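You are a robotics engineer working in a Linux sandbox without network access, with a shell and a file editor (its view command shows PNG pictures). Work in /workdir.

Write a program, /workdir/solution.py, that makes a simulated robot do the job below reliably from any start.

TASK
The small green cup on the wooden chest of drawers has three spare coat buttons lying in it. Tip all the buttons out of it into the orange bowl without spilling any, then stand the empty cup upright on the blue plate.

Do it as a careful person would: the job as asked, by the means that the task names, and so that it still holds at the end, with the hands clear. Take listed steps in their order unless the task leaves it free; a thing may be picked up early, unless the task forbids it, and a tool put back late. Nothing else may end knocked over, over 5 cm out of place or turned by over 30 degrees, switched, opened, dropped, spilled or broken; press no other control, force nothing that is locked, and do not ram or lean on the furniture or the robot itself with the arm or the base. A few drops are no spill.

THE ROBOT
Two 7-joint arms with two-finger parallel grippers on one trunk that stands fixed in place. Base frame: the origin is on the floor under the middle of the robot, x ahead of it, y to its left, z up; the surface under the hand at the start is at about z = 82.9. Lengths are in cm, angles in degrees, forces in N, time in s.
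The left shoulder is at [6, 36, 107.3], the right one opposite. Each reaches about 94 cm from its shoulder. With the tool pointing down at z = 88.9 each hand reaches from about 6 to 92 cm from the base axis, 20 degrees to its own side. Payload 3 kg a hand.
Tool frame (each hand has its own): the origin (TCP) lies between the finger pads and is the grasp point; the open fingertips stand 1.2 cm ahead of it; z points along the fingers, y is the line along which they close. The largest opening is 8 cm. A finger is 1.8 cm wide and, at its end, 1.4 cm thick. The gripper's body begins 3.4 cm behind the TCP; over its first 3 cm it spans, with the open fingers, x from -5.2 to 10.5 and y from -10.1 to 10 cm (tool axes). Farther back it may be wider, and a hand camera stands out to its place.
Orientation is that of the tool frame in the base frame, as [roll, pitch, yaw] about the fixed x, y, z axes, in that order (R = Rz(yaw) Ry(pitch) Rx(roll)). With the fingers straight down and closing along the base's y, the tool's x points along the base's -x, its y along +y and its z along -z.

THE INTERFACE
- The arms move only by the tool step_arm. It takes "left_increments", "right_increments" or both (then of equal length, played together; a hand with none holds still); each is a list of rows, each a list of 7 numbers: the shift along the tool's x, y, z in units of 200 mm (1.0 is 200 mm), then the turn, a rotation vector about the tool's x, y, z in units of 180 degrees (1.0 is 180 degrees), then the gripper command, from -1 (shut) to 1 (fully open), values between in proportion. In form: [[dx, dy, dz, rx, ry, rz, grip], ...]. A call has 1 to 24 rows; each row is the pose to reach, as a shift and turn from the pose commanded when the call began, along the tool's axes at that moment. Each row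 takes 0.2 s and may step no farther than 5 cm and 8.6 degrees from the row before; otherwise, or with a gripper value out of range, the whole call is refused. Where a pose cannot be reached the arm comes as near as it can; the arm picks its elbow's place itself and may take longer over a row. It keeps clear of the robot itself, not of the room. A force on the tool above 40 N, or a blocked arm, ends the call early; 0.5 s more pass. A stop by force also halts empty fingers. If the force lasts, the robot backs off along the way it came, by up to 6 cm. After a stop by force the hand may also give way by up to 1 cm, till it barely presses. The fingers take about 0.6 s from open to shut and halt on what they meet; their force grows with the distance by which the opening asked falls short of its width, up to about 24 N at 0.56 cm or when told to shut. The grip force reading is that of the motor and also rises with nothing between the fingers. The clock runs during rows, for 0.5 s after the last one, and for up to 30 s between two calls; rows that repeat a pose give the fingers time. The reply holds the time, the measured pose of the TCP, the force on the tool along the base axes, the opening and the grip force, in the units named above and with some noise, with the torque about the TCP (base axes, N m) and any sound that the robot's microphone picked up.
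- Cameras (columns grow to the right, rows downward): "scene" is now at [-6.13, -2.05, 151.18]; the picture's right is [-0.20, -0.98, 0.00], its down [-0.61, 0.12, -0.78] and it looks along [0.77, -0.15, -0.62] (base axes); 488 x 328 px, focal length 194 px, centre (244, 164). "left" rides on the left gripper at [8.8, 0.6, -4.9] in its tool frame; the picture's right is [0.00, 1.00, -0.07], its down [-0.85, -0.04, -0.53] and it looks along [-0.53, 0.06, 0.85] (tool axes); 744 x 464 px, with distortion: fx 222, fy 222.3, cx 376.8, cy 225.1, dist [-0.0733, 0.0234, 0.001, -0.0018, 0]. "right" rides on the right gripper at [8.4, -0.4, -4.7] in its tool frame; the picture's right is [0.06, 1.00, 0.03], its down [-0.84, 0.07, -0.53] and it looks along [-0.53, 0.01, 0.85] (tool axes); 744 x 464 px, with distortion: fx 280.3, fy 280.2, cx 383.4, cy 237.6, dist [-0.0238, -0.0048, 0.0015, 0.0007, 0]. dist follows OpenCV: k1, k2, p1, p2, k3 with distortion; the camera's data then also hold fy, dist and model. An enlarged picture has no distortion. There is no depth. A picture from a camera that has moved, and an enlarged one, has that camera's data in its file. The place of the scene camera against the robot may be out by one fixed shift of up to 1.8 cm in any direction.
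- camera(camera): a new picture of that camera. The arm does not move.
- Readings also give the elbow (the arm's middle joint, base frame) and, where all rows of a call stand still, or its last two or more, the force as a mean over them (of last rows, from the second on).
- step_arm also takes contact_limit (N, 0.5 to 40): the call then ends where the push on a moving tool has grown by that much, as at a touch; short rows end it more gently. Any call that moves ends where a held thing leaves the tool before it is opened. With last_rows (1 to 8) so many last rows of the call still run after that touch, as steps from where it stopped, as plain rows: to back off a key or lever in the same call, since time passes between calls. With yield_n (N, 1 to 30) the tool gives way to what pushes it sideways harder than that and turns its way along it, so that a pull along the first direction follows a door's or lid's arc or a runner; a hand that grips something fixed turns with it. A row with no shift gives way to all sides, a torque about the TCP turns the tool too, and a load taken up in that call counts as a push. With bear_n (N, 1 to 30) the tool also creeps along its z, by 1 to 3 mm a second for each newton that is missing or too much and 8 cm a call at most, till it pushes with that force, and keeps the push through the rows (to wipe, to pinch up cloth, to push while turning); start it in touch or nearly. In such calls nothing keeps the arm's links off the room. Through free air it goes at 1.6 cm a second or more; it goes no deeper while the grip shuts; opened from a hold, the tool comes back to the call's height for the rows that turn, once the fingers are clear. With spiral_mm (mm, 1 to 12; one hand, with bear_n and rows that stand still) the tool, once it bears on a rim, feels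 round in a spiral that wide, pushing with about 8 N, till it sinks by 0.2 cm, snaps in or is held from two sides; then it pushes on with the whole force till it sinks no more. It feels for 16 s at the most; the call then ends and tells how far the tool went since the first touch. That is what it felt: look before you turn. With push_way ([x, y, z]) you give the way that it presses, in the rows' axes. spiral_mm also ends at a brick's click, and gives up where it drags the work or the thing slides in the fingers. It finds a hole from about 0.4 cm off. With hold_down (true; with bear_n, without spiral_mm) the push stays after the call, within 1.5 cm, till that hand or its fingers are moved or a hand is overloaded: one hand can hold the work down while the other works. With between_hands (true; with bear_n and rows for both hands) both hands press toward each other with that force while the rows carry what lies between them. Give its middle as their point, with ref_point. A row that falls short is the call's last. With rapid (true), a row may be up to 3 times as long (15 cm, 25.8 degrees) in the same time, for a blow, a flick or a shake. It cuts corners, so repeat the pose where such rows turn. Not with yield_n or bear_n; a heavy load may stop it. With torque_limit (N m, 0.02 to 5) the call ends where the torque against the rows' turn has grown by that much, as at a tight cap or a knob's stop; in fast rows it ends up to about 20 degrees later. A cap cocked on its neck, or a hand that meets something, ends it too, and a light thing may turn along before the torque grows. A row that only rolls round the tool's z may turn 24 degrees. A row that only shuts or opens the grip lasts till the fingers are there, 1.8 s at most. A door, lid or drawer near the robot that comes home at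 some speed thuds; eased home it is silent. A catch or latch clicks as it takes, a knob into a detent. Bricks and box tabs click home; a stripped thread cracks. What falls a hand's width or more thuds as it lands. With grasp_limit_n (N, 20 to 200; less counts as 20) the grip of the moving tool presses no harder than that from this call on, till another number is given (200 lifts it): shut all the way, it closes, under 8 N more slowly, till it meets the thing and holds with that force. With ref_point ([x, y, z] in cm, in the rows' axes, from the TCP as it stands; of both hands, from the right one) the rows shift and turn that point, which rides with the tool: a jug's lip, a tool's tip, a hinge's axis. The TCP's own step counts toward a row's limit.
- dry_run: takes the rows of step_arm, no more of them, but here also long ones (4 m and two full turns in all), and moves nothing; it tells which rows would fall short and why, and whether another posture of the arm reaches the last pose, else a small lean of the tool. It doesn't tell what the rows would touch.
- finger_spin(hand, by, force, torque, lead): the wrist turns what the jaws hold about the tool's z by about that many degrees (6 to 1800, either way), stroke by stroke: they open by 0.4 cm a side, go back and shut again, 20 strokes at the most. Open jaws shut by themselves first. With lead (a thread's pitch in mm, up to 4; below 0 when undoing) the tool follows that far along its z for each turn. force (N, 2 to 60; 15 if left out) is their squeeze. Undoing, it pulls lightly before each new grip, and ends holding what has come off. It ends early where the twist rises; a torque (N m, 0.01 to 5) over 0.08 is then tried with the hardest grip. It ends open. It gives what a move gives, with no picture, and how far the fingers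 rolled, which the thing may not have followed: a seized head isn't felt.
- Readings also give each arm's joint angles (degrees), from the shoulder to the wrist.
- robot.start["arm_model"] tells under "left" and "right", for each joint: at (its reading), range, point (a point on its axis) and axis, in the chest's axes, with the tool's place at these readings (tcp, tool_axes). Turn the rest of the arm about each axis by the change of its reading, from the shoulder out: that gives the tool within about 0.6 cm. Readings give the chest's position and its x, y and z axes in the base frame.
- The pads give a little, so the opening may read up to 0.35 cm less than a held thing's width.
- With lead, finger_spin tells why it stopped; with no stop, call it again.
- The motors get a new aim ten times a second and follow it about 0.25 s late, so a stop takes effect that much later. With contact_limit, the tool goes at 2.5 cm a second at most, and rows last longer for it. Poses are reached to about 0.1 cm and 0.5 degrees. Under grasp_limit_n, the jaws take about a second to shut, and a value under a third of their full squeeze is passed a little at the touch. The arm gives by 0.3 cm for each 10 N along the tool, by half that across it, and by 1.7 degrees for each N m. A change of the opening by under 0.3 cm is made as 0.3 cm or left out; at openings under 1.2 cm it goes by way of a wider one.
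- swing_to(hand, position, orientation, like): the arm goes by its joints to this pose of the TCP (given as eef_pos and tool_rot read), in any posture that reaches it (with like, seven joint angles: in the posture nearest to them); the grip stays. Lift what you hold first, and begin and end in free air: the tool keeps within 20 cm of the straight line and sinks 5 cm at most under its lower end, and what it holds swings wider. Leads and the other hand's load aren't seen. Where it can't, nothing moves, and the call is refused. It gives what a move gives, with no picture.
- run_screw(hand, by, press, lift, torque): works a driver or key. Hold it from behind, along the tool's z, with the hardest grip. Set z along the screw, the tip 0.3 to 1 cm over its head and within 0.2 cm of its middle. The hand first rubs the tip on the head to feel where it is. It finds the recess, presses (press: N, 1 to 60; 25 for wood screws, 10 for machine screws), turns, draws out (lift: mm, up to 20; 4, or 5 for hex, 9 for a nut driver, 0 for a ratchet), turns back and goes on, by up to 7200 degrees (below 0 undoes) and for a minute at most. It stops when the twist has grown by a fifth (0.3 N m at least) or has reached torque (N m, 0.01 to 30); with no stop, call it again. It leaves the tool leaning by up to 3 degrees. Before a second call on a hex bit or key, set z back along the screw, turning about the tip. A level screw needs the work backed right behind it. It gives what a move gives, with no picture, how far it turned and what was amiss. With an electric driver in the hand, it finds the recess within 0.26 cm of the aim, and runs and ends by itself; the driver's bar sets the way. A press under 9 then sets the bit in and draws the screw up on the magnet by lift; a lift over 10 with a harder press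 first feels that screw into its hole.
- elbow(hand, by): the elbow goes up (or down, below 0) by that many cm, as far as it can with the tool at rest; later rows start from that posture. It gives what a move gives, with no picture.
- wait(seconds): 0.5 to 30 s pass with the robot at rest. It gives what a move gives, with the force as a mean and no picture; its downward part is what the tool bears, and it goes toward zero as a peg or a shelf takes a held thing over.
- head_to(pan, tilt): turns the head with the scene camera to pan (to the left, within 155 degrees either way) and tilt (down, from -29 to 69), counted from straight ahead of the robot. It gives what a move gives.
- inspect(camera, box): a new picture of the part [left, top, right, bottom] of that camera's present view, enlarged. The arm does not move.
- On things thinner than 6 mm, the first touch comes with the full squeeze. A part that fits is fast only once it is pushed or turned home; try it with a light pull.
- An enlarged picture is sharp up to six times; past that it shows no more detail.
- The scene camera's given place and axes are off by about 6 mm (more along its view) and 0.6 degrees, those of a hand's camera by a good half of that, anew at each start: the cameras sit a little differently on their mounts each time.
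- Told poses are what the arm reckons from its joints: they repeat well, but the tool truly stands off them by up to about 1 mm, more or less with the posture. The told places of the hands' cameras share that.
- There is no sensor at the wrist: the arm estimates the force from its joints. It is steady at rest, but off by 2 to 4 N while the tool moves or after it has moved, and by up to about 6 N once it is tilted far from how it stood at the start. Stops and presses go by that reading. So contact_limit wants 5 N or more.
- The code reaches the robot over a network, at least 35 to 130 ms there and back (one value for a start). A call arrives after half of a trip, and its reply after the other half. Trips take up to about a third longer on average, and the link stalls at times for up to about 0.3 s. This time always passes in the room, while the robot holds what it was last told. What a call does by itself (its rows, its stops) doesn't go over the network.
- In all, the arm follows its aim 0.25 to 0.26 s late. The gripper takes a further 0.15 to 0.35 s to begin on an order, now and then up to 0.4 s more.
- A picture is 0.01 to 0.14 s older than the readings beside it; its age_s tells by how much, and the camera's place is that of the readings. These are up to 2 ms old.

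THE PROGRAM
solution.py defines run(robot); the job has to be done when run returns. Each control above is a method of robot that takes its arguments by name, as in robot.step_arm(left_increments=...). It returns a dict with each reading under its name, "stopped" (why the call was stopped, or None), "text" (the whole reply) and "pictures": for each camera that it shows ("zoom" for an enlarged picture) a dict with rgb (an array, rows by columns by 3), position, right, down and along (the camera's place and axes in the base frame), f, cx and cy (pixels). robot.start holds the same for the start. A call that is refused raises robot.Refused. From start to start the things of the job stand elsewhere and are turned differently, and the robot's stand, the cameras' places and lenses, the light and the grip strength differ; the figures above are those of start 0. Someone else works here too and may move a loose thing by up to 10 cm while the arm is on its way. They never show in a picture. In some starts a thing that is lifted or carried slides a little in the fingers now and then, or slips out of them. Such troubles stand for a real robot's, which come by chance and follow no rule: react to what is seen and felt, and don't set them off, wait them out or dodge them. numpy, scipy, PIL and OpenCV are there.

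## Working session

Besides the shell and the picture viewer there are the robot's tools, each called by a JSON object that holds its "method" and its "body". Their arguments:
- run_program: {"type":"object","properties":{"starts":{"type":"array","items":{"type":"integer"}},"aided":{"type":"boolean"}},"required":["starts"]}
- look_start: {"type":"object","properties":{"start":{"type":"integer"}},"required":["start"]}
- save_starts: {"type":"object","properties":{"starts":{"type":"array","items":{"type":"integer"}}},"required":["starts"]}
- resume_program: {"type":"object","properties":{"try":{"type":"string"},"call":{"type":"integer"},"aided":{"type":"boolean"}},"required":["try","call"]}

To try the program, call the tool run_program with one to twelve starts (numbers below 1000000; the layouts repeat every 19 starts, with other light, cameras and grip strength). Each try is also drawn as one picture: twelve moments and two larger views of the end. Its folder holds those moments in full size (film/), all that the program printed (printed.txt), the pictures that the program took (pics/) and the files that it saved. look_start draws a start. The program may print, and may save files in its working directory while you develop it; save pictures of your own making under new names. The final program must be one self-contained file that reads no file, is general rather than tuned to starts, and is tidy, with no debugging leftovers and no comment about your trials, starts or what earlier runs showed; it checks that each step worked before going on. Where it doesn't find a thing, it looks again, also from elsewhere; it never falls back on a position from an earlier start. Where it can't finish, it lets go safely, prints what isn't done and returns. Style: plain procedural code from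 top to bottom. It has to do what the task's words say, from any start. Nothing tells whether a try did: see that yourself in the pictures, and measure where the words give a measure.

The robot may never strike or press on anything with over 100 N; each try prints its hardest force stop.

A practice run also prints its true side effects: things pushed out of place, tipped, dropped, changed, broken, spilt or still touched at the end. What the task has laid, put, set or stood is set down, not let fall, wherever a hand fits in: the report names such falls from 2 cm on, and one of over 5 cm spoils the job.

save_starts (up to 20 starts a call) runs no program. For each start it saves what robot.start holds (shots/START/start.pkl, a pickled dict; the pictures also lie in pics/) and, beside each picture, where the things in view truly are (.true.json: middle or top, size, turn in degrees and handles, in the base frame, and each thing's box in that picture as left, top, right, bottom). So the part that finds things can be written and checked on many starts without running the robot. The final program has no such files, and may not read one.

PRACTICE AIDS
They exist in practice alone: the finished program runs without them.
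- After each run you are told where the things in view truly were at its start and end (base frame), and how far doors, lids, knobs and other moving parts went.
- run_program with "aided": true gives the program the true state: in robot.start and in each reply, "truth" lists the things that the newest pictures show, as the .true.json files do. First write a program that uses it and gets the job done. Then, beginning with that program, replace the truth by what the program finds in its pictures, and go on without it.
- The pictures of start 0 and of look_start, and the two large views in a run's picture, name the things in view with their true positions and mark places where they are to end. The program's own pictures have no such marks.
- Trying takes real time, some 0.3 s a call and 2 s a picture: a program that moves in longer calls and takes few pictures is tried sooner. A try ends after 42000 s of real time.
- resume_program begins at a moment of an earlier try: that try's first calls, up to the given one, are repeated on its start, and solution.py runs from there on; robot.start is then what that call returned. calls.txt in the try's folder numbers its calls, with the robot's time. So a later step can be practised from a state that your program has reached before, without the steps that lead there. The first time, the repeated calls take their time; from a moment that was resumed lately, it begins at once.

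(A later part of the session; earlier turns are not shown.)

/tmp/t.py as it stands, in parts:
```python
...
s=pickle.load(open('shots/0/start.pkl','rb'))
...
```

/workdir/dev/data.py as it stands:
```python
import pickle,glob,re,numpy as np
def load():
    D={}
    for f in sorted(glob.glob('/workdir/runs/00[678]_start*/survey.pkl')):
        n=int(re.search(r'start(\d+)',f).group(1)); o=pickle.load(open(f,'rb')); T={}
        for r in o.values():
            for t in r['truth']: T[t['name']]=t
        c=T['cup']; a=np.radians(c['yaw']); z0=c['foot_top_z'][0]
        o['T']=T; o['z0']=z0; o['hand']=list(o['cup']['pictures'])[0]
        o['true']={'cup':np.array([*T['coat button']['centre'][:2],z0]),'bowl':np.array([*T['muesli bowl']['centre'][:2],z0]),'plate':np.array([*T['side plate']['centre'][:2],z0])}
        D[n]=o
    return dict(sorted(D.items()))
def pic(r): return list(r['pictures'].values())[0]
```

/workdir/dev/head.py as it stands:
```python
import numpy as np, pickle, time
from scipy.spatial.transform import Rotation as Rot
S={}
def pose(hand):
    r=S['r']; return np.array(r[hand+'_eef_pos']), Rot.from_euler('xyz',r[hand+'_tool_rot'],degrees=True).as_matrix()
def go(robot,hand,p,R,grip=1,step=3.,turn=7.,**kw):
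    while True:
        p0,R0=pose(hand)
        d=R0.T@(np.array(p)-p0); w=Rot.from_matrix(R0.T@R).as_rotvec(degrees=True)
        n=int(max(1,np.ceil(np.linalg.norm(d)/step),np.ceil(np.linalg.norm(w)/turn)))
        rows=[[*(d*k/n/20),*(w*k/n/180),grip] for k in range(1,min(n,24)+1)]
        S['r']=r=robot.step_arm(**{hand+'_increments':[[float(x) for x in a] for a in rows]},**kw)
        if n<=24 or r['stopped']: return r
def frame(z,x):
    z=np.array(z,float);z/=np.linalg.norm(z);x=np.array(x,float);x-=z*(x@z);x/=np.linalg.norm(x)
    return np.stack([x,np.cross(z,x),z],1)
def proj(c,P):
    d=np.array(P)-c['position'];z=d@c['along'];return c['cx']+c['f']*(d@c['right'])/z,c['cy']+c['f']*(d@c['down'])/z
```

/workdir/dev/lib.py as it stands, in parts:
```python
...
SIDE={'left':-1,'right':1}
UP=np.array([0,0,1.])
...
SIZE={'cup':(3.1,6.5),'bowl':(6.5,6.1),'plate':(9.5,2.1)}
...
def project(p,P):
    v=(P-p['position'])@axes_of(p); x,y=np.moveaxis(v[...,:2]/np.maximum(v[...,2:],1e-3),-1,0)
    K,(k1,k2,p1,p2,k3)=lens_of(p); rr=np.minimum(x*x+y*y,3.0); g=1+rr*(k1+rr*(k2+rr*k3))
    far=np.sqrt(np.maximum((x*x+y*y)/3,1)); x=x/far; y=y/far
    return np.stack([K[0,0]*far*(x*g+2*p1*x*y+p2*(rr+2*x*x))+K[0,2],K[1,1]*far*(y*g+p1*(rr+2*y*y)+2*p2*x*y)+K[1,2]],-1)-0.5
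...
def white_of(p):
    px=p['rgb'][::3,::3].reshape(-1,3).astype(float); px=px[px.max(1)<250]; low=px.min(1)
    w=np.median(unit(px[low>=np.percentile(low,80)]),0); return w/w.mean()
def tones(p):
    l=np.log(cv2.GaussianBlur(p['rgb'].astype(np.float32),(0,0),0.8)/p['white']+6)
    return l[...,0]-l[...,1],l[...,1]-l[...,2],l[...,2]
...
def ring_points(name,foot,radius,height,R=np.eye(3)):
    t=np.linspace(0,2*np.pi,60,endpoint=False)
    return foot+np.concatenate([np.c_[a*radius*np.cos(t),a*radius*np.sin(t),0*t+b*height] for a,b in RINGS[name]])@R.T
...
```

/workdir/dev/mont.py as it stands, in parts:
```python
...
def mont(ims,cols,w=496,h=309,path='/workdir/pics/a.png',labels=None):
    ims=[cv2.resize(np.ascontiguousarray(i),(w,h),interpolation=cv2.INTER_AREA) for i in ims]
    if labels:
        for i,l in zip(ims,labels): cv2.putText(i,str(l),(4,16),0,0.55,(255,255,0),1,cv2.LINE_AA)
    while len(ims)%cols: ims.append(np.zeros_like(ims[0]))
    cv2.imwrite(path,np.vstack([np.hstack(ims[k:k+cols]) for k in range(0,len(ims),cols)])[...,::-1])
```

View /workdir/pics/a.png

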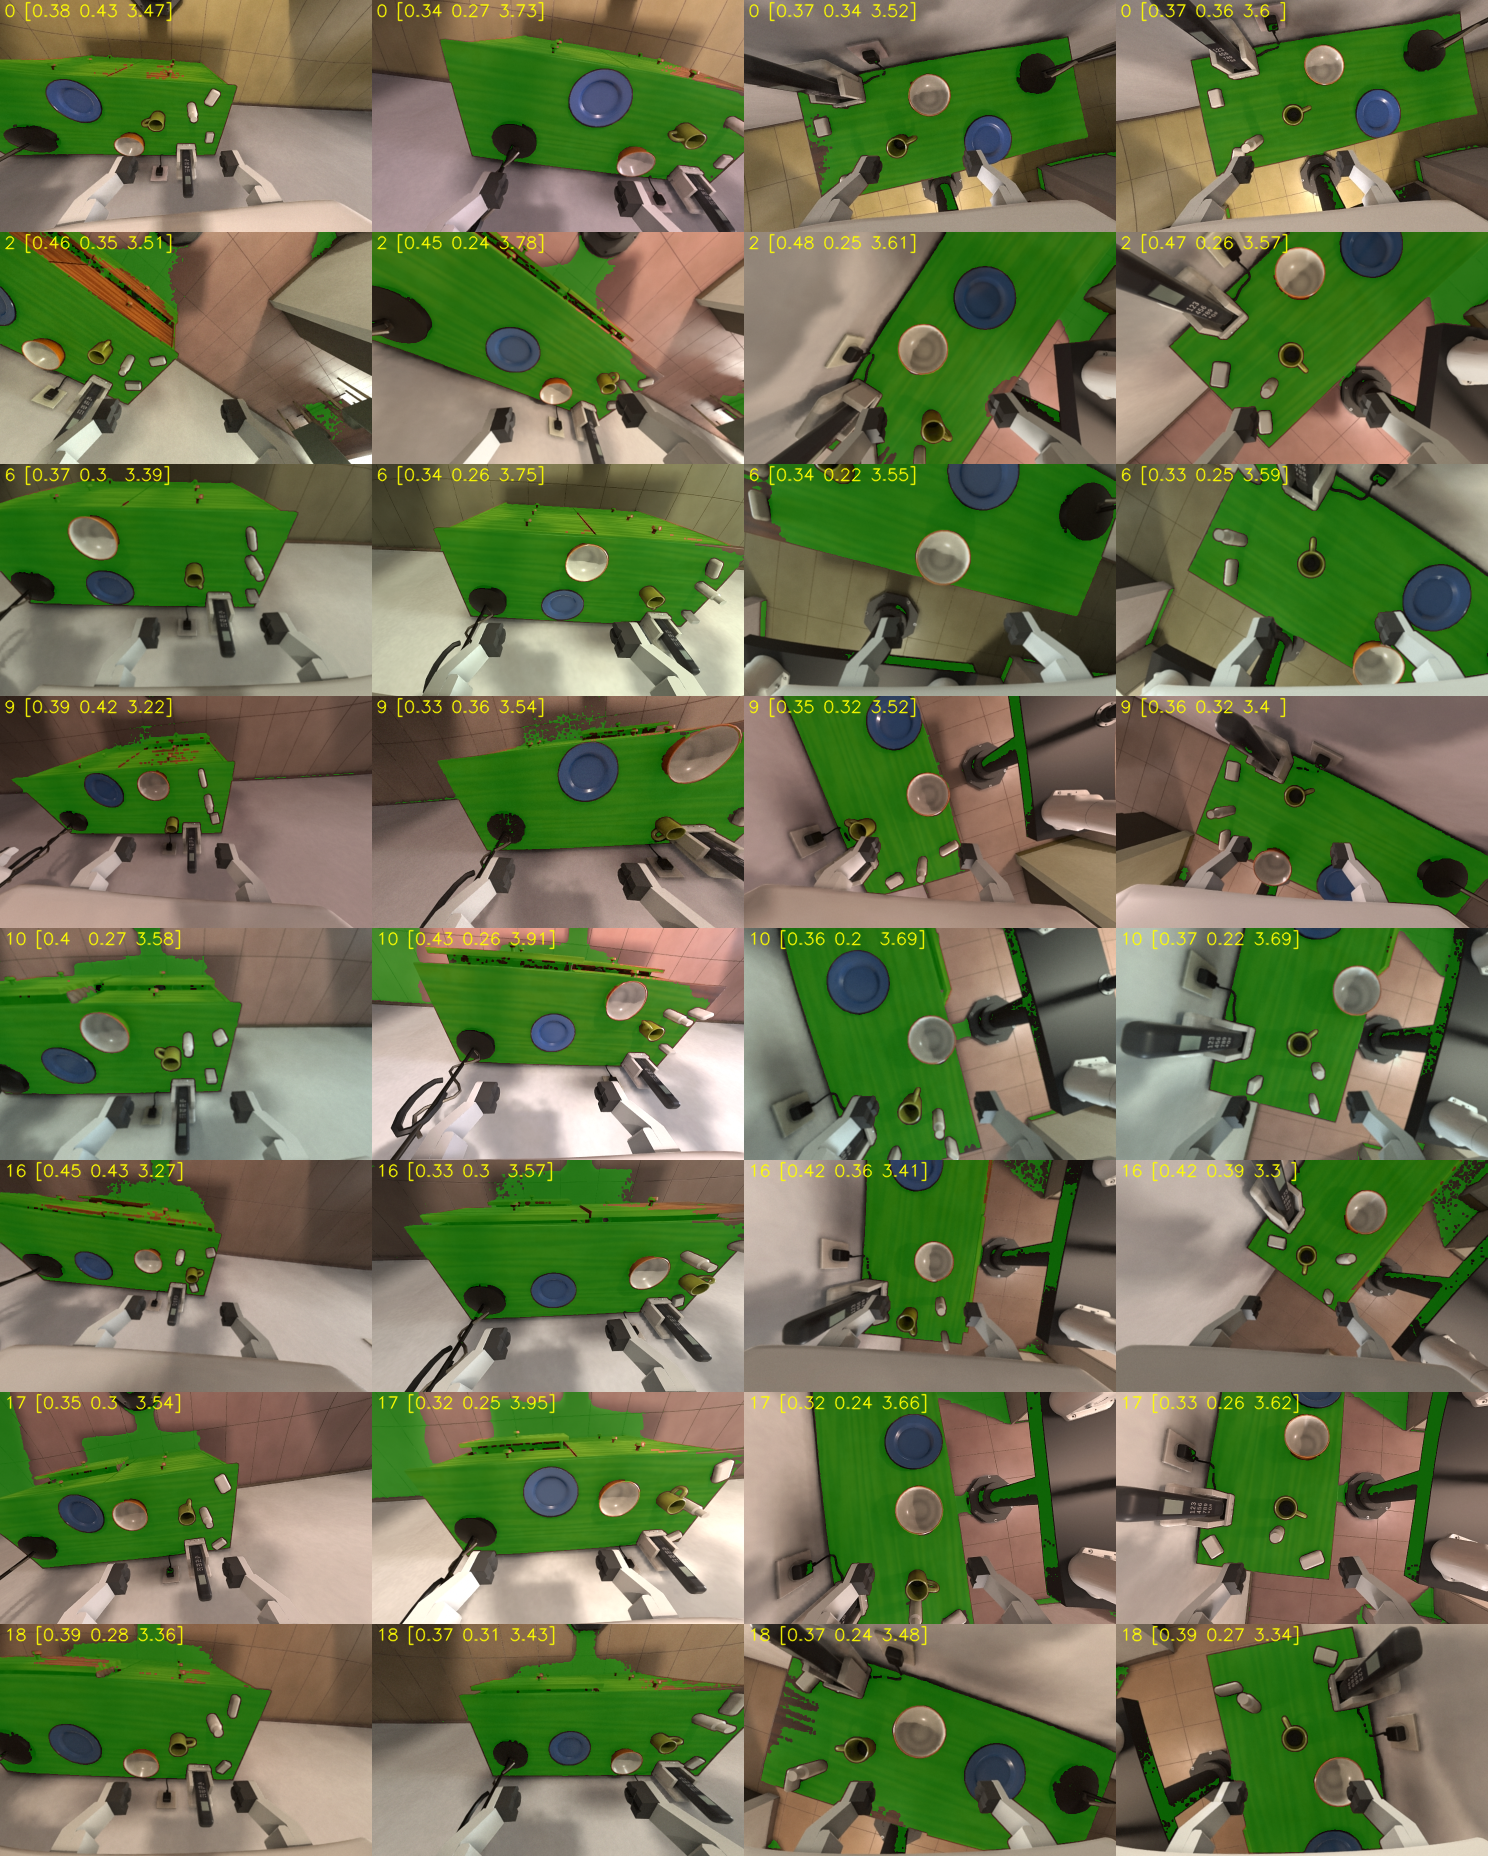

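```bash
cd /workdir; cat > dev/map.py <<'E'
def sample(p,image,P):
    uv=np.round(project(p,P)).astype(int); h,w=image.shape[:2]
    seen=(uv[...,0]>=0)&(uv[...,0]<w)&(uv[...,1]>=0)&(uv[...,1]<h)
    return image[np.clip(uv[...,1],0,h-1),np.clip(uv[...,0],0,w-1)],seen
def surfaces(p,spots):
    t=np.dstack(tones(p)); v,seen=sample(p,t,spots); v=v[seen&(v[:,0]>0.15)]
    red,yellow,light=np.median(v,0); bright=t.sum(-1)-(red+yellow+light)
    m=(t[...,0]>0.5*red)&(t[...,2]<light+0.6)&(t[...,1]<yellow+0.4)&(bright>-1)
    wood=cv2.erode(cv2.medianBlur(m.astype(np.uint8),3),np.ones((3,3)))>0
    return np.dstack([wood,(t[...,0]<0.5*red)&(bright<0.1)])
def heading(deg): return np.stack([np.cos(np.radians(deg)),np.sin(np.radians(deg)),0*deg],-1)
def run_about(ok,i):
    lab=ndimage.label(ndimage.binary_closing(ok,np.ones(3)))[0]; k=np.flatnonzero(lab==np.bincount(lab[lab>0]).argmax()); return k[0],k[-1]
def build(ps,things,z0):
    spots=np.concatenate([ring_points('bowl',things[k],SIZE[k][0]+d,0) for k in SIZE for d in (2,4,6)])
    ms=[surfaces(p,spots) for p in ps]
    def votes(P):
        o=[sample(p,m,P) for p,m in zip(ps,ms)]; return np.array([v&s[...,None] for v,s in o]),np.array([s for v,s in o])
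    mid=np.mean(list(things.values()),0)
    g=np.stack(np.meshgrid(np.arange(-60,61.),np.arange(-90,91.),[0.],indexing='ij'),-1)[:,:,0]
    P=mid+g; wood=ndimage.binary_opening(votes(P)[0][...,0].any(0),np.ones((3,3)))
    lab=ndimage.label(wood)[0]; wood=lab==np.bincount(lab[wood&(np.linalg.norm(g,axis=-1)<20)]).argmax()
    edge=P[wood&~ndimage.binary_erosion(wood,border_value=1)]; edge=edge[np.linalg.norm(edge-mid,axis=1)<55]
    a=np.degrees(np.arctan2(mid[1],mid[0]))+np.arange(-70,70,.5); d=edge@heading(a).T; far=np.percentile(d,98,axis=0)
    i=(d>far-1.2).sum(0).argmax(); A=Rot.from_euler('z',a[i],degrees=True).as_matrix(); wall=far[i]
    origin=mid+A@[wall-mid@A[:,0]-80,-90,0]
    g=np.stack(np.meshgrid(np.arange(81.),np.arange(181.),[0.],indexing='ij'),-1)[:,:,0]; P=origin+g@A.T
    v,seen=votes(P); wood=v[...,0].any(0)
    known=np.any([np.linalg.norm(P-things[k],axis=-1)<SIZE[k][0]+(4.5 if k=='cup' else 1.5) for k in SIZE],0)
    solid=ndimage.binary_fill_holes(wood|known)
    j0,j1=run_about(solid[45:78].mean(0)>0.5,0)
    over=[(p['position']-origin)@A[:,0]>35 for p in ps]
    frac=((v[over][...,0]|known&seen[over])[:,:,j0:j1].sum((0,2)))/np.maximum(seen[over][:,:,j0:j1].sum((0,2)),1)
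    i0,_=run_about(frac>0.45,0)
    top=np.zeros_like(wood); top[i0+1:79,j0+1:j1]=True
    cells=top&~wood&~known
    free=votes(P[cells][:,None]+np.arange(34)[:,None]*UP)[0][...,0].any(0); free[:,31:]=True
    H=np.zeros(wood.shape); H[cells]=(free[:,:-2]&free[:,1:-1]&free[:,2:]).argmax(1)
    dark=ndimage.distance_transform_edt(ndimage.binary_closing(cells&v[...,1].any(0),np.ones((3,3)))); lamp=P.reshape(-1,3)[dark.argmax()]
    return dict(H=H,top=top,wood=wood,A=A,origin=origin,wall=wall,a=a[i],size=(80-i0,j1-j0),lamp=lamp,lampr=dark.max())
E
cat dev/head.py dev/kin.py dev/see.py dev/map.py > dev/lib.py; cat > dev/t3.py <<'E'
from lib import *; from data import *; from mont import *
np.set_printoptions(precision=1,suppress=True,linewidth=200)
D=load(); ims=[];lab=[]
for n,o in D.items():
    ps=[o['start']['pictures'][h] for h in SIDE]+[pic(o['muesli bowl']),pic(o['cup'])]
    for p in ps: p['white']=white_of(p)
    m=build(ps,o['true'],o['z0']); T=o['T']
    b=T['hand cream bottle']; ij=np.round((b['centre']-m['origin'])@m['A']).astype(int)
    print(n,'yaw err %.1f'%(m['a']-T['cordless phone']['yaw']-90),m['size'],'plug %.1f'%(T['phone charger plug']['centre']@m['A'][:,0]-m['wall']),'lamp',m['lamp'][:2],'%.1f'%m['lampr'],T.get('hall table lamp',{}).get('centre'),'bottle',b['size'][2],m['H'][ij[0],ij[1]])
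    im=cv2.applyColorMap((m['H']*8).astype(np.uint8),cv2.COLORMAP_JET)[...,::-1].copy(); z=m['H']==0; im[z]=(40*m['wood']+80*m['top'])[z][:,None]
    ims.append(cv2.resize(im[::-1,::-1][:65,15:166],None,fx=3,fy=3,interpolation=0)); lab.append(n)
mont(ims[:20],4,453,195,labels=lab)
E
cd dev; time python3 t3.py
```

```text
0 yaw err 0.8 (np.int64(44), np.int64(113)) plug 1.0 lamp [ 85.1 -55.4] 8.0 [85.2, -55.0, 115.4] bottle 10.6 13.0
1 yaw err 0.5 (np.int64(45), np.int64(113)) plug 0.8 lamp [ 91.3 -56.6] 7.8 None bottle 10.4 13.0
2 yaw err 0.6 (np.int64(45), np.int64(98)) plug 0.2 lamp [ 97.7 -37.7] 4.0 None bottle 9.7 12.0
3 yaw err 0.5 (np.int64(45), np.int64(113)) plug 0.8 lamp [ 91.6 -51.2] 8.2 None bottle 9.3 12.0
4 yaw err -0.1 (np.int64(45), np.int64(98)) plug 0.8 lamp [102.   15.6] 4.0 None bottle 9.7 11.0
5 yaw err 0.5 (np.int64(46), np.int64(100)) plug 0.3 lamp [65.5 27.2] 5.0 None bottle 9.3 12.0
6 yaw err -1.1 (np.int64(45), np.int64(113)) plug 0.0 lamp [ 84.3 -65.7] 8.5 None bottle 10.6 31.0
7 yaw err 0.4 (np.int64(45), np.int64(112)) plug 0.6 lamp [ 93.1 -43.9] 8.5 None bottle 9.7 13.0
8 yaw err 0.2 (np.int64(45), np.int64(99)) plug 0.9 lamp [95.2 24.7] 4.0 None bottle 9.9 11.0
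9 yaw err 0.3 (np.int64(44), np.int64(113)) plug 0.7 lamp [ 94.9 -43.4] 7.8 [93.9, -43.3, 115.7] bottle 10.8 19.0
10 yaw err 0.2 (np.int64(45), np.int64(97)) plug 0.3 lamp [94.8 20.6] 4.0 None bottle 10.0 12.0
11 yaw err -0.7 (np.int64(45), np.int64(114)) plug 0.5 lamp [ 90.  -58.7] 7.8 None bottle 10.6 14.0
12 yaw err 0.3 (np.int64(45), np.int64(113)) plug 0.6 lamp [ 74.9 -66.2] 8.0 [74.4, -64.4, 114.6] bottle 10.4 12.0
13 yaw err 0.4 (np.int64(45), np.int64(102)) plug 0.8 lamp [94.9 25.7] 4.0 None bottle 9.6 14.0
14 yaw err 0.1 (np.int64(46), np.int64(101)) plug 0.6 lamp [103.9  22.6] 4.0 None bottle 9.6 12.0
15 yaw err 0.1 (np.int64(44), np.int64(112)) plug 0.7 lamp [ 95.  -51.8] 8.5 None bottle 10.8 14.0
16 yaw err 0.2 (np.int64(46), np.int64(113)) plug 0.5 lamp [ 90.2 -57.3] 7.8 None bottle 10.0 12.0
17 yaw err -0.5 (np.int64(45), np.int64(112)) plug 0.7 lamp [ 93.4 -49.5] 8.5 None bottle 10.6 13.0
18 yaw err 0.5 (np.int64(45), np.int64(113)) plug 0.2 lamp [ 80.  -53.7] 7.8 [79.0, -51.7, 115.3] bottle 10.2 11.0
21 yaw err 0.1 (np.int64(45), np.int64(98)) plug 0.4 lamp [ 96.8 -37.2] 4.2 None bottle 9.7 14.0
24 yaw err 0.9 (np.int64(45), np.int64(97)) plug 0.9 lamp [66.3 25.4] 4.5 None bottle 9.3 11.0
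real	0m2.807s
user	0m2.683s
sys	0m0.377s
```

View /workdir/pics/a.png

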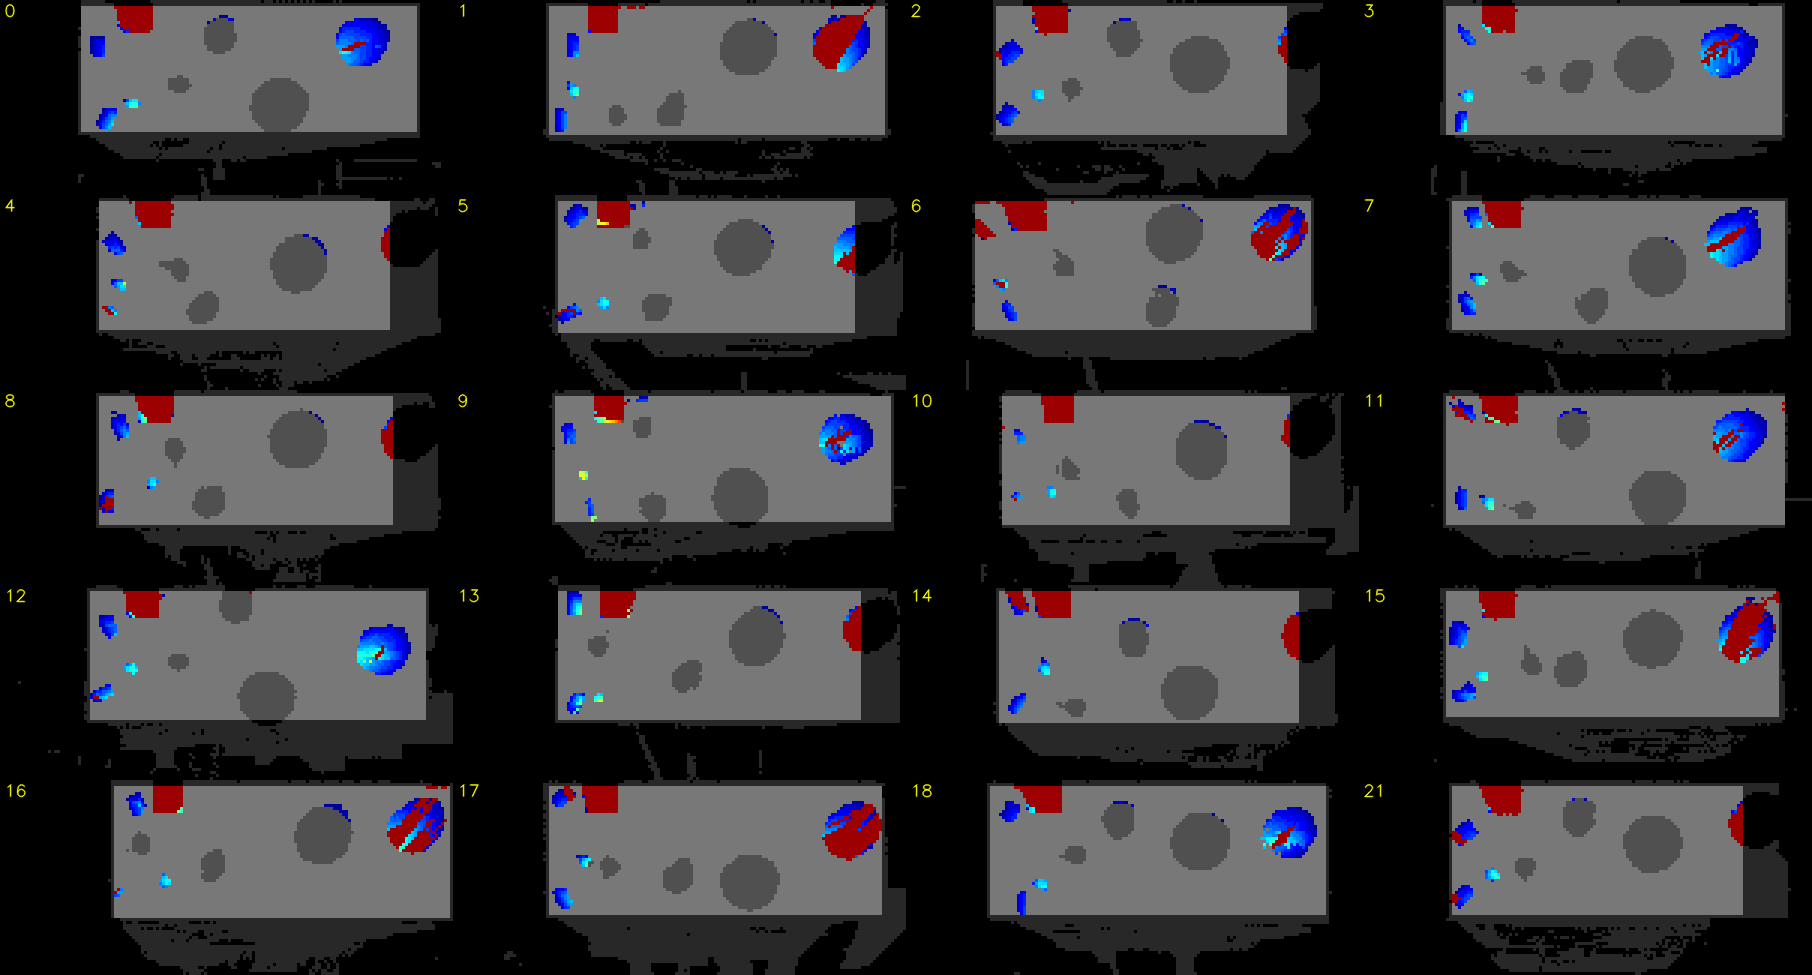

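```bash
cd /workdir; mkdir -p src; cat > src/1_head.py <<'E'
"""Tip the buttons out of the green cup into the orange bowl, then stand the cup on the blue plate.

The hand cameras find the things and map what else stands on the chest. The cup is held by its
body. Where one grasp cannot serve for all of the job, the cup is stood on a free spot and taken
again. Lengths are in cm and angles in degrees. A pose is a pair (place, rotation matrix), a path
is such a pair of arrays, and a hold is the pose of the tool in the cup's frame, which has its
origin in the foot, z toward the mouth and x toward the handle.
"""
import cv2
import numpy as np
from numpy.linalg import norm
from scipy import ndimage
from scipy.optimize import least_squares
from scipy.spatial import ConvexHull
from scipy.spatial.transform import Rotation, Slerp

UP = np.array([0.0, 0.0, 1.0])
FLAT = np.array([1.0, 1.0, 0.0])
INWARD = {"left": -1, "right": 1}
OTHER = {"left": "right", "right": "left"}
OPEN, SHUT = 1.0, -1.0
YAWS = np.arange(0.0, 360.0, 15.0)

ROUGH_TOP = 83.0    # first guess at the height of the chest's top, which is then measured
ROUGH_SIZE = {"cup": (3.1, 6.5), "bowl": (6.6, 6.1), "plate": (9.5, 2.2)}    # radius, height
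PLATE_FLOOR = 0.8
BUTTON_RADIUS = 1.2
BUTTONS = 3

LEANS = (0, 20, -20, 35, -35, 45, -50)    # of the tool; above 0 its camera is on the lower side
POUR_LEAN = 45
HOVER = 5.5         # the open fingers wait this far above a grasp
EXTRA_PICK = 3.0    # cost of taking the cup once more, in the units of strain()


# ---------------------------------------------------------------- geometry

def unit(v):
    return v / np.maximum(norm(v, axis=-1, keepdims=True), 1e-9)


def dot(a, b):
    return np.sum(a * b, axis=-1)


def spin(axis, angle, v):
    """Turn v about an axis that is square to it."""
    t = np.radians(angle)[..., None]
    return np.cos(t) * v + np.sin(t) * np.cross(axis, v)


def heading(yaw):
    return spin(UP, yaw, np.array([1.0, 0.0, 0.0]))


def yaw_of(v):
    return np.degrees(np.arctan2(v[..., 1], v[..., 0]))


def angle_about(axis, a, b):
    return np.degrees(np.arctan2(dot(np.cross(a, b), axis), dot(a, b)))


def turned(yaw, pitch=0.0):
    angles = np.stack(np.broadcast_arrays(pitch, yaw), axis=-1)
    matrices = Rotation.from_euler("yz", angles.reshape(-1, 2), degrees=True).as_matrix()
    return matrices.reshape(angles.shape[:-1] + (3, 3))


def leaning(yaw, lean):
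    """The tool pointing down, then swung by lean toward the heading yaw."""
    return turned(yaw, 180.0 - lean)


def combinations(*values):
    return [a.ravel() for a in np.meshgrid(*values, indexing="ij")]


def compose(outer, inner):
    return outer[0] + (outer[1] @ inner[0][..., None])[..., 0], outer[1] @ inner[1]


def inverse(pose):
    return -pose[1].T @ pose[0], pose[1].T


def raised(pose, by):
    return pose[0] + by * UP, pose[1]


def part(path, index):
    return path[0][index], path[1][index]


def line(a, b, count=12, long_way=False):
    """The straight path from pose a to pose b, turning about one fixed axis."""
    t = np.linspace(0, 1, count)[:, None]
    turn = Rotation.from_matrix(b[1] @ a[1].T).as_rotvec()
    if long_way:
        turn = turn - 2 * np.pi * unit(turn)
    return a[0] + t * (b[0] - a[0]), Rotation.from_rotvec(t * turn).as_matrix() @ a[1]


def circle(radius, count=60):
    return radius * heading(np.linspace(0, 360, count, endpoint=False))


# ---------------------------------------------------------------- the arms

def tool_pose(readings, hand):
    rotation = Rotation.from_euler("xyz", readings[hand + "_tool_rot"], degrees=True)
    return np.array(readings[hand + "_eef_pos"]), rotation.as_matrix()


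def read_arm(start, hand):
    """Link lengths, joint ranges, the camera's mount and balls (x, y, z, radius) round the hand."""
    model, camera = start["arm_model"][hand], start["pictures"][hand]
    points, axes = np.array(model["point"]), np.array(model["axis"])
    upper, crank, fore = norm(points[[1, 2, 4]] - points[3], axis=1)
    lens = compose(inverse(tool_pose(start, hand)), (camera["position"], camera_axes(camera)))
    balls = [(x, y, -4.6, 1.2) for x in (-0.9, 0.9) for y in np.linspace(-9, 9, 13)]
    balls += [(0, y, z, r) for y in np.linspace(-7.4, 7.4, 7) for z, r in ((-7, 2.7), (-9.5, 3.1))]
    balls += [(-4.6, y, z, 0.8) for y in (-1.7, 0, 1.7) for z in (-5, -6.6, -8.2)]
    balls += [(0, s * y, z, 1.1) for s in (-1, 1) for y, z in ((4.7, 0.3), (5.3, -1.3), (6, -2.8))]
    balls += [(0, -6.5, -12.5, 3), (0, 6.5, -12.5, 3), (5, 0, -8.7, 1.3)]
    balls += [(0, 0, z, 4.8) for z in (-13.5, -19, -24.3)]
    balls += [(*(lens[0] - 1.9 * lens[1][:, 2]), 2.2)]
    return {"inward": INWARD[hand], "shoulder": points[0] + start["chest position"],
            "upper": upper, "upper_skew": np.degrees(np.arcsin(crank / upper)),
            "fore": fore, "fore_skew": np.degrees(np.arcsin(crank / fore)),
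            "offset": norm(np.cross(points[6] - points[5], axes[6])),
            "length": abs(dot(model["tcp"] - points[5], axes[6])),
            "range": np.array(model["range"]), "lens": lens, "balls": np.array(balls)}


def posture(arm, pose):
    """Joint angles and wrist geometry that give these tool poses with the elbow up."""
    z, a, b = pose[1][..., 2], arm["upper"], arm["fore"]
    behind = pose[0] - arm["length"] * z - arm["shoulder"]
    wrist = aim = behind - 0.5 * arm["offset"] * unit(behind)
    for _ in range(12):
        wrist = wrist + 0.6 * (aim - wrist)
        span, out = norm(wrist, axis=-1), unit(wrist * FLAT)
        d, rise = np.clip(span, 15, a + b - 0.3), np.arcsin(wrist[..., 2] / span)
        pitch = rise - np.arccos((b * b + d * d - a * a) / (2 * b * d)) - np.radians(arm["fore_skew"])
        fore = np.cos(pitch)[..., None] * out + np.sin(pitch)[..., None] * UP
        onward = behind - wrist + b * fore
        aside = unit(onward - dot(onward, z)[..., None] * z)
        aim = behind - arm["offset"] * aside
    hinge, side = np.cross(aside, z), arm["inward"]
    lift = np.degrees(rise + np.arccos((a * a + d * d - b * b) / (2 * a * d))) + arm["upper_skew"]
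    lowest = arm["range"][6].mean() - 180
    roll = (side * angle_about(z, hinge, pose[1][..., 1]) - lowest) % 360 + lowest
    joints = np.stack([side * yaw_of(out), 90 - lift, 0 * lift, lift - np.degrees(pitch),
                       side * angle_about(fore, np.cross(UP, out), hinge),
                       angle_about(hinge, fore, z), roll], axis=-1)
    slack = np.where(norm(aim - wrist, axis=-1) < 0.3, a + b - span, 0.0)
    return {"joints": joints, "slack": slack, "wrist": wrist + arm["shoulder"],
            "fore": fore, "bulge": side * hinge}


def pose_at(arm, joints):
    """The inverse of posture()."""
    q, side = joints.T, arm["inward"]
    across = heading(side * q[0] + 90)
    fore = spin(across, q[1] + q[3], UP)
    wrist = (arm["shoulder"] + arm["upper"] * spin(across, q[1] + arm["upper_skew"], UP)
             + arm["fore"] * spin(across, q[1] + q[3] - arm["fore_skew"], UP))
    hinge = spin(fore, side * q[4], across)
    z = spin(hinge, q[5], fore)
    y = spin(z, side * q[6], hinge)
    place = wrist + arm["offset"] * np.cross(z, hinge) + arm["length"] * z
    return place, np.stack([np.cross(y, z), y, z], axis=-1)


E
cat > src/2_see.py <<'E'
# ---------------------------------------------------------------- pictures

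def camera_axes(picture):
    return np.stack([picture["right"], picture["down"], picture["along"]], axis=1)


def lens_of(picture):
    matrix = [[picture["f"], 0, picture["cx"] - 0.5],
              [0, picture.get("fy", picture["f"]), picture["cy"] - 0.5], [0, 0, 1]]
    return np.array(matrix), np.array(picture.get("dist", np.zeros(5)), float)


def project(picture, points):
    matrix, (k1, k2, p1, p2, k3) = lens_of(picture)
    local = (points - picture["position"]) @ camera_axes(picture)
    slope = local[..., :2] / np.maximum(local[..., 2:], 1e-3)
    x, y = np.moveaxis(np.clip(slope, -2, 2), -1, 0)
    rr = np.minimum(x * x + y * y, 3.5)
    skew = np.stack([2 * p1 * x * y + p2 * (rr + 2 * x * x), 2 * p2 * x * y + p1 * (rr + 2 * y * y)], -1)
    bent = slope * (1 + rr * (k1 + rr * (k2 + rr * k3)))[..., None] + skew
    return bent * matrix.diagonal()[:2] + matrix[:2, 2]


def sample(picture, image, points):
    """The image's values where these points appear, and whether they are in view."""
    u, v = np.moveaxis(np.round(project(picture, points)).astype(int), -1, 0)
    rows, columns = image.shape[:2]
    seen = (u >= 0) & (u < columns) & (v >= 0) & (v < rows)
    return image[np.clip(v, 0, rows - 1), np.clip(u, 0, columns - 1)], seen


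def shows(picture, mask, points):
    return np.logical_and(*sample(picture, mask, points))


def on_level(picture, slopes, z):
    rays = np.c_[slopes, np.ones(len(slopes))] @ camera_axes(picture).T
    return picture["position"] + rays * (z - picture["position"][2]) / np.minimum(rays[:, 2:], -1e-3)


def developed(picture, white=None):
    """Add white-balanced log colours: red over green, green over blue, and the blue's own level."""
    if white is None:
        pixels = picture["rgb"][::3, ::3].reshape(-1, 3).astype(float)
        pixels = pixels[pixels.max(axis=1) < 250]
        palest = pixels[pixels.min(axis=1) >= np.percentile(pixels.min(axis=1), 80)]
        white = np.median(unit(palest), axis=0) * np.sqrt(3)
    smooth = cv2.GaussianBlur(picture["rgb"].astype(np.float32), (0, 0), 0.8)
    r, g, b = np.moveaxis(np.log(smooth / white + 6), -1, 0)
    return dict(picture, white=white, red=r - g, yellow=g - b, light=b)


def take(job, camera):
    return dict(developed(job["robot"].camera(camera=camera)["pictures"][camera]), camera=camera)


def enlarge(job, picture, middle, radius):
    """An enlarged picture of a ball in the camera's present view; the same picture if that is no gain."""
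    corners = middle + radius * np.stack(combinations(*[(-0.8, 0.8)] * 3), axis=1)
    pixels = np.clip(project(picture, corners), 0, picture["rgb"].shape[1::-1]).astype(int)
    low, high = pixels.min(axis=0), pixels.max(axis=0)
    if min(high - low) < 12 or high[1] - low[1] > 0.6 * len(picture["rgb"]):
        return picture
    reply = job["robot"].inspect(camera=picture["camera"], box=low.tolist() + high.tolist())
    return dict(developed(reply["pictures"]["zoom"], picture["white"]), camera=picture["camera"])


# ---------------------------------------------------------------- finding the things

def find_dish(picture, name, near, within):
    """The bowl or plate by its round rim: (share of the rim that shows, place of the foot)."""
    radius, height = ROUGH_SIZE[name]
    warmth = picture["red"] + picture["yellow"]
    if name == "plate":
        inside, outside = warmth < -0.3, warmth > -0.3
    else:
        inside = (abs(warmth) < 0.4) & (picture["light"] > np.percentile(picture["light"], 15) + 0.3)
        orange = np.exp(picture["light"]) * np.expm1(warmth) * (picture["red"] > 0.1)
        outside = ndimage.maximum_filter((warmth > 0.45) & (orange > 12), 3)
    steps = np.arange(-within, within, 0.3)
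    pad = int(radius / 0.3) + 4
    steps = np.r_[steps[0] + 0.3 * np.arange(-pad, 0), steps, steps[-1] + 0.3 * np.arange(1, pad + 1)]
    grid = near + np.stack(np.meshgrid(steps, steps, [height], indexing="ij"), axis=-1)[:, :, 0]
    inside, outside = shows(picture, inside, grid), shows(picture, outside, grid)

    def shifted(mask, by):
        i, j = pad + np.round(by[:2] / 0.3).astype(int)
        return mask[i:i - 2 * pad, j:j - 2 * pad]

    share = np.mean([shifted(inside, (radius - 1.5) * way) & shifted(inside, (radius - 0.7) * way)
                     & (shifted(outside, (radius + 0.2) * way) | shifted(outside, (radius + 0.6) * way))
                     for way in circle(1.0, 48)], axis=0)
    peak = np.unravel_index(ndimage.gaussian_filter(share, 1.0).argmax(), share.shape)
    return share[peak], grid[pad:, pad:][peak] - height * UP


def cup_rings(scale):
    radius, height = ROUGH_SIZE["cup"]
    return scale * np.concatenate([circle(radius - 0.3), circle(radius) + 0.3 * UP,
                                   circle(radius) + height * UP])


def green_outlines(picture):
    green = picture["yellow"] - 2 * abs(picture["red"] + 0.03)
    for level in (0.15, 0.3, 0.45, 0.6):
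        mask = cv2.morphologyEx((green > level).astype(np.uint8), cv2.MORPH_CLOSE, np.ones((3, 3)))
        for contour in cv2.findContours(mask, cv2.RETR_LIST, cv2.CHAIN_APPROX_NONE)[0]:
            if cv2.contourArea(contour, oriented=True) < -60:
                yield contour[:, 0]


def slopes_of(picture, outline):
    """Ray slopes of an outline, without the stretches along the picture's border."""
    inner = ((outline > 1) & (outline < np.array(picture["rgb"].shape[1::-1]) - 2)).all(axis=1)
    pixels = outline[inner][::1 + len(outline) // 250] if inner.any() else outline
    return cv2.undistortPoints(pixels[:, None].astype(float), *lens_of(picture))[:, 0]


def overlap(picture, outline, points):
    """How well an outline matches the silhouette of these points, from 0 to 1."""
    seen, model = np.zeros((2,) + picture["red"].shape, np.uint8)
    cv2.fillPoly(seen, [outline], 1)
    pixels = np.clip(project(picture, points), -3000, 3000).round().astype(np.int32)
    cv2.fillConvexPoly(model, cv2.convexHull(pixels), 1)
    return (seen & model).sum() / (seen | model).sum()


def misfit(picture, slopes, points, mount=np.zeros(6)):
    """How far rays pass outside the silhouette of these points, given an error of the camera's mount."""
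    local = (points - picture["position"]) @ camera_axes(picture) - mount[:3]
    local = local @ Rotation.from_rotvec(mount[3:], degrees=True).as_matrix()
    edges = ConvexHull(local[:, :2] / np.maximum(local[:, 2:], 1.0)).equations
    return (slopes @ edges[:, :2].T + edges[:, 2]).max(axis=1) * local[:, 2].mean()


def softened(errors, scale):
    """Residuals that weigh like a few measurements and give little weight to the handle or glints."""
    return np.sign(errors) * np.sqrt(np.log1p((errors / scale) ** 2) * 20 / len(errors))


def find_cup(picture, near, within):
    """The standing cup: (match with its silhouette, place of the foot, slopes of the outline)."""
    radius, height = ROUGH_SIZE["cup"]
    rings, best = cup_rings(1.0), (0.0, near, None)
    for outline in green_outlines(picture):
        slopes = slopes_of(picture, outline)
        foot = on_level(picture, slopes.mean(axis=0, keepdims=True), near[2] + height / 2)[0]
        size = cv2.contourArea(cv2.convexHull(slopes.astype(np.float32)))
        size *= dot(foot - picture["position"], picture["along"]) ** 2 / (np.pi * radius ** 2)
        if norm((foot - near)[:2]) > within + 5 or not 0.5 < size < 8:
            continue
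        place = least_squares(lambda xy: misfit(picture, slopes, rings + [*xy, near[2]]),
                              foot[:2], loss="cauchy", f_scale=0.3, max_nfev=15).x
        foot = np.array([*place, near[2]])
        match = overlap(picture, outline, rings + foot)
        if match > best[0] and norm(foot - near) < within:
            best = (match, foot, slopes)
    return best


def fit_cup(views, foot, doubt):
    """Foot and scale of the standing cup from all its outlines; the cameras may sit slightly off."""
    spread = np.r_[5, 5, doubt, 0.02, np.tile([0.2, 0.2, 0.3, 0.25, 0.25, 0.25], 2)]
    guess = np.r_[foot, 1.0, np.zeros(12)]

    def residuals(x, softness):
        value = guess + x * spread
        mounts = {"left": value[4:10], "right": value[10:]}
        points = cup_rings(value[3]) + value[:3]
        return np.concatenate([softened(misfit(picture, slopes, points, mounts[picture["camera"]]), softness)
                               for picture, slopes in views] + [x])

    x = np.zeros(len(guess))
    for softness in (0.3, 0.08):
        x = least_squares(residuals, x, args=(softness,), max_nfev=25).x
    value = guess + x * spread
    return value[:3], value[3]


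def fit_held_cup(picture, tool, hold, scale):
    """The hold as the hand's camera sees it now: the cup may have slid or swung between the pads."""
    def changed(x):
        return compose(hold, (np.array([x[0], 0.0, x[1]]), turned(0.0, 15 * x[2])))

    def points(x):
        foot, axes = compose(tool, inverse(changed(x)))
        return foot + cup_rings(scale) @ axes.T + 0.3 * x[3] * tool[1][:, 1]

    x = np.zeros(4)
    outline = max(green_outlines(picture), key=lambda o: overlap(picture, o, points(x)), default=None)
    if outline is None:
        return hold
    slopes = slopes_of(picture, outline)
    for softness in (0.5, 0.1):
        x = least_squares(lambda v: np.r_[softened(misfit(picture, slopes, points(v)), softness), v], x).x
    DBG("held fit", x, overlap(picture, outline, points(x)))
    return changed(x) if overlap(picture, outline, points(x)) > 0.7 else hold


def count_buttons(picture, bowl):
    """Lay button-sized discs over whatever is dark or coloured on the bowl's white floor."""
    steps = np.arange(-6, 6.01, 0.1)
    grid = np.stack(np.meshgrid(steps, steps, [1.2], indexing="ij"), axis=-1)[:, :, 0]
    radius, height = ROUGH_SIZE["bowl"]
    rays = picture["position"] - bowl - grid
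    through_rim = grid + rays * (height - 1.2) / rays[..., 2:]
    colours, seen = sample(picture, np.dstack([picture[k] for k in ("red", "yellow", "light")]), bowl + grid)
    floor = seen & (norm(through_rim[..., :2], axis=-1) < radius - 1) & (norm(grid[..., :2], axis=-1) < 5)
    if not floor.any():
        return 0
    change = colours - np.median(colours[floor], axis=0)
    marked = floor & ((norm(change[..., :2], axis=-1) > 0.2) | (change[..., 2] < -0.55))
    marked = ndimage.binary_opening(marked, iterations=2).astype(np.float32)
    disc = (norm(grid[48:-48, 48:-48, :2], axis=-1) < BUTTON_RADIUS).astype(np.float32)
    fits = cv2.filter2D(marked, -1, disc / disc.sum()) > 0.75
    count = 0
    while True:
        gain = cv2.filter2D(marked, -1, disc / disc.sum()) * fits
        if gain.max() < 0.12:
            return count
        count += 1
        marked[norm(grid - grid.reshape(-1, 3)[gain.argmax()], axis=-1) < BUTTON_RADIUS + 0.15] = 0


# ---------------------------------------------------------------- the map of the chest's top

def remember_view(job, picture):
    """Keep a hand camera's picture with masks of what looks like the top's wood and what is black."""
    around = np.concatenate([job[name] + circle(ROUGH_SIZE[name][0] + gap)
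                             for name in ROUGH_SIZE for gap in (2, 4, 6)])
    colours = np.dstack([picture[k] for k in ("red", "yellow", "light")])
    values, seen = sample(picture, colours, around)
    values = values[seen & (values[:, 0] > 0.15)]
    if len(values) < 30:
        return
    red, yellow, light = usual = np.median(values, axis=0)
    brighter = (colours - usual).sum(axis=-1)
    reddish = picture["red"] > 0.5 * red
    wood = reddish & (picture["light"] < light + 0.6) & (picture["yellow"] < yellow + 0.4) & (brighter > -1)
    wood = cv2.erode(cv2.medianBlur(wood.astype(np.uint8), 3), np.ones((3, 3))) > 0
    job["views"].append(dict(picture, wood=wood, black=~reddish & (brighter < 0.1)))


def any_view_shows(job, kind, points):
    return np.any([shows(view, view[kind], points) for view in job["views"]], axis=0)


def cells(rows, columns):
    return np.stack(np.meshgrid(np.arange(rows), np.arange(columns), [0.0], indexing="ij"), -1)[:, :, 0]


def largest_patch(mask):
    labels, count = ndimage.label(mask)
    if count == 0:
        raise RuntimeError("the top of the chest is not in view")
    return labels == np.bincount(labels[mask]).argmax()


def find_back_edge(job):
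    """The frame of a 1 cm grid on the top whose row 80 lies along the back edge, by the wall."""
    middle = np.append(np.mean([job[name][:2] for name in ROUGH_SIZE], axis=0), job["top"])
    points = middle + cells(121, 121) - [60, 60, 0]
    wood = largest_patch(ndimage.binary_opening(any_view_shows(job, "wood", points), np.ones((3, 3))))
    rim = points[wood & ~ndimage.binary_erosion(wood)] - middle
    yaws = yaw_of(middle) + np.arange(-70, 70, 0.5)
    depths = rim[norm(rim, axis=1) < 55] @ heading(yaws).T
    farthest = np.percentile(depths, 98, axis=0)
    best = (depths > farthest - 1.2).sum(axis=0).argmax()
    axes = turned(yaws[best])
    return middle + axes @ [farthest[best] - 80, -90, 0], axes


def map_room(job):
    """Space is free where a camera looks through it onto bare wood; the rest may hold something."""
    origin, axes = find_back_edge(job)
    points = origin + cells(81, 181) @ axes.T
    wood = any_view_shows(job, "wood", points)
    job["footprints"] += [(job["cup"], 4.5), (job["cup"] + 5 * heading(job["handle"]), 2.8),
                          (job["bowl"], 8.5), (job["plate"], 11.5)]
    known = np.any([norm((points - foot)[..., :2], axis=-1) < r for foot, r in job["footprints"]], axis=0)
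    across = largest_patch((wood | known)[45:78].mean(axis=0) > 0.25)
    overhead = [v for v in job["views"] if dot(v["position"] - origin, axes[:, 0]) > 35] or job["views"]
    wooden, seen = np.moveaxis([sample(v, v["wood"], points[:, across]) for v in overhead], 1, 0)
    solid = ((wooden | known[:, across]) & seen).sum(axis=(0, 2)) > 0.45 * seen.sum(axis=(0, 2))
    solid[60:] = True
    top = ndimage.binary_erosion(np.outer(largest_patch(solid), across))
    top[79:] = False
    covered = top & ~wood & ~known
    free = any_view_shows(job, "wood", points[covered][:, None] + np.arange(33)[:, None] * UP)
    free[:, 30:] = True
    heights = np.zeros(top.shape)
    heights[covered] = (free[:, :-2] & free[:, 1:-1] & free[:, 2:]).argmax(axis=1)
    heights[-1, 0] = 1
    black = ndimage.binary_closing(covered & any_view_shows(job, "black", points), np.ones((3, 3)))
    depth = ndimage.distance_transform_edt(black)
    job["room"] = {"origin": origin, "axes": axes, "heights": heights,
                   "distance": ndimage.distance_transform_edt(np.arange(45) >= heights[..., None]) - 0.7,
                   "spots": points[::3, ::3][ndimage.distance_transform_edt(top)[::3, ::3] > 7],
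                   "lamp": points.reshape(-1, 3)[depth.argmax()] if depth.max() > 6.5 else None}


E
cat > src/3_plan.py <<'E'
# ---------------------------------------------------------------- planning

def cup_balls(scale):
    """Balls round the cup in its own frame; the last seven are the handle."""
    body = [(*(point + z * UP), 0.8) for z in (0.7, 3.25, 5.8) for point in circle(2.4, 10)]
    handle = [(x, 0, 3.7 + z, 0.55) for x, z in zip((4.2, 5.3, 6.1, 6.45, 6.1, 5.3, 4.2),
                                                   (1.65, 1.55, 0.9, 0, -0.9, -1.55, -1.65))]
    return scale * np.array(body + handle)


def hold_for(job, yaw, lean):
    """The pads on either side of the cup's axis, as deep as the palm allows; yaw counts from the handle."""
    radius, height = job["scale"] * np.array(ROUGH_SIZE["cup"])
    slant = np.radians(np.abs(lean))
    depth = np.minimum(2.2, (3.25 - radius * np.sin(slant)) / np.cos(slant))
    rotation = leaning(yaw, lean)
    return (height - depth)[..., None] * UP - 0.5 * rotation[..., 2], rotation


def handle_cost(job, hand, holds):
    """The cost of the hand's coming close to the cup's handle in these holds."""
    balls, handle = job[hand]["balls"], cup_balls(job["scale"])[-7:]
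    middles = holds[0][:, None] + balls[:, :3] @ holds[1].transpose(0, 2, 1)
    gaps = norm(middles[:, :, None] - handle[:, :3], axis=-1) - balls[:, 3:] - handle[:, 3]
    return shortfall(gaps.min(axis=(1, 2)), 0.7, 1.5)


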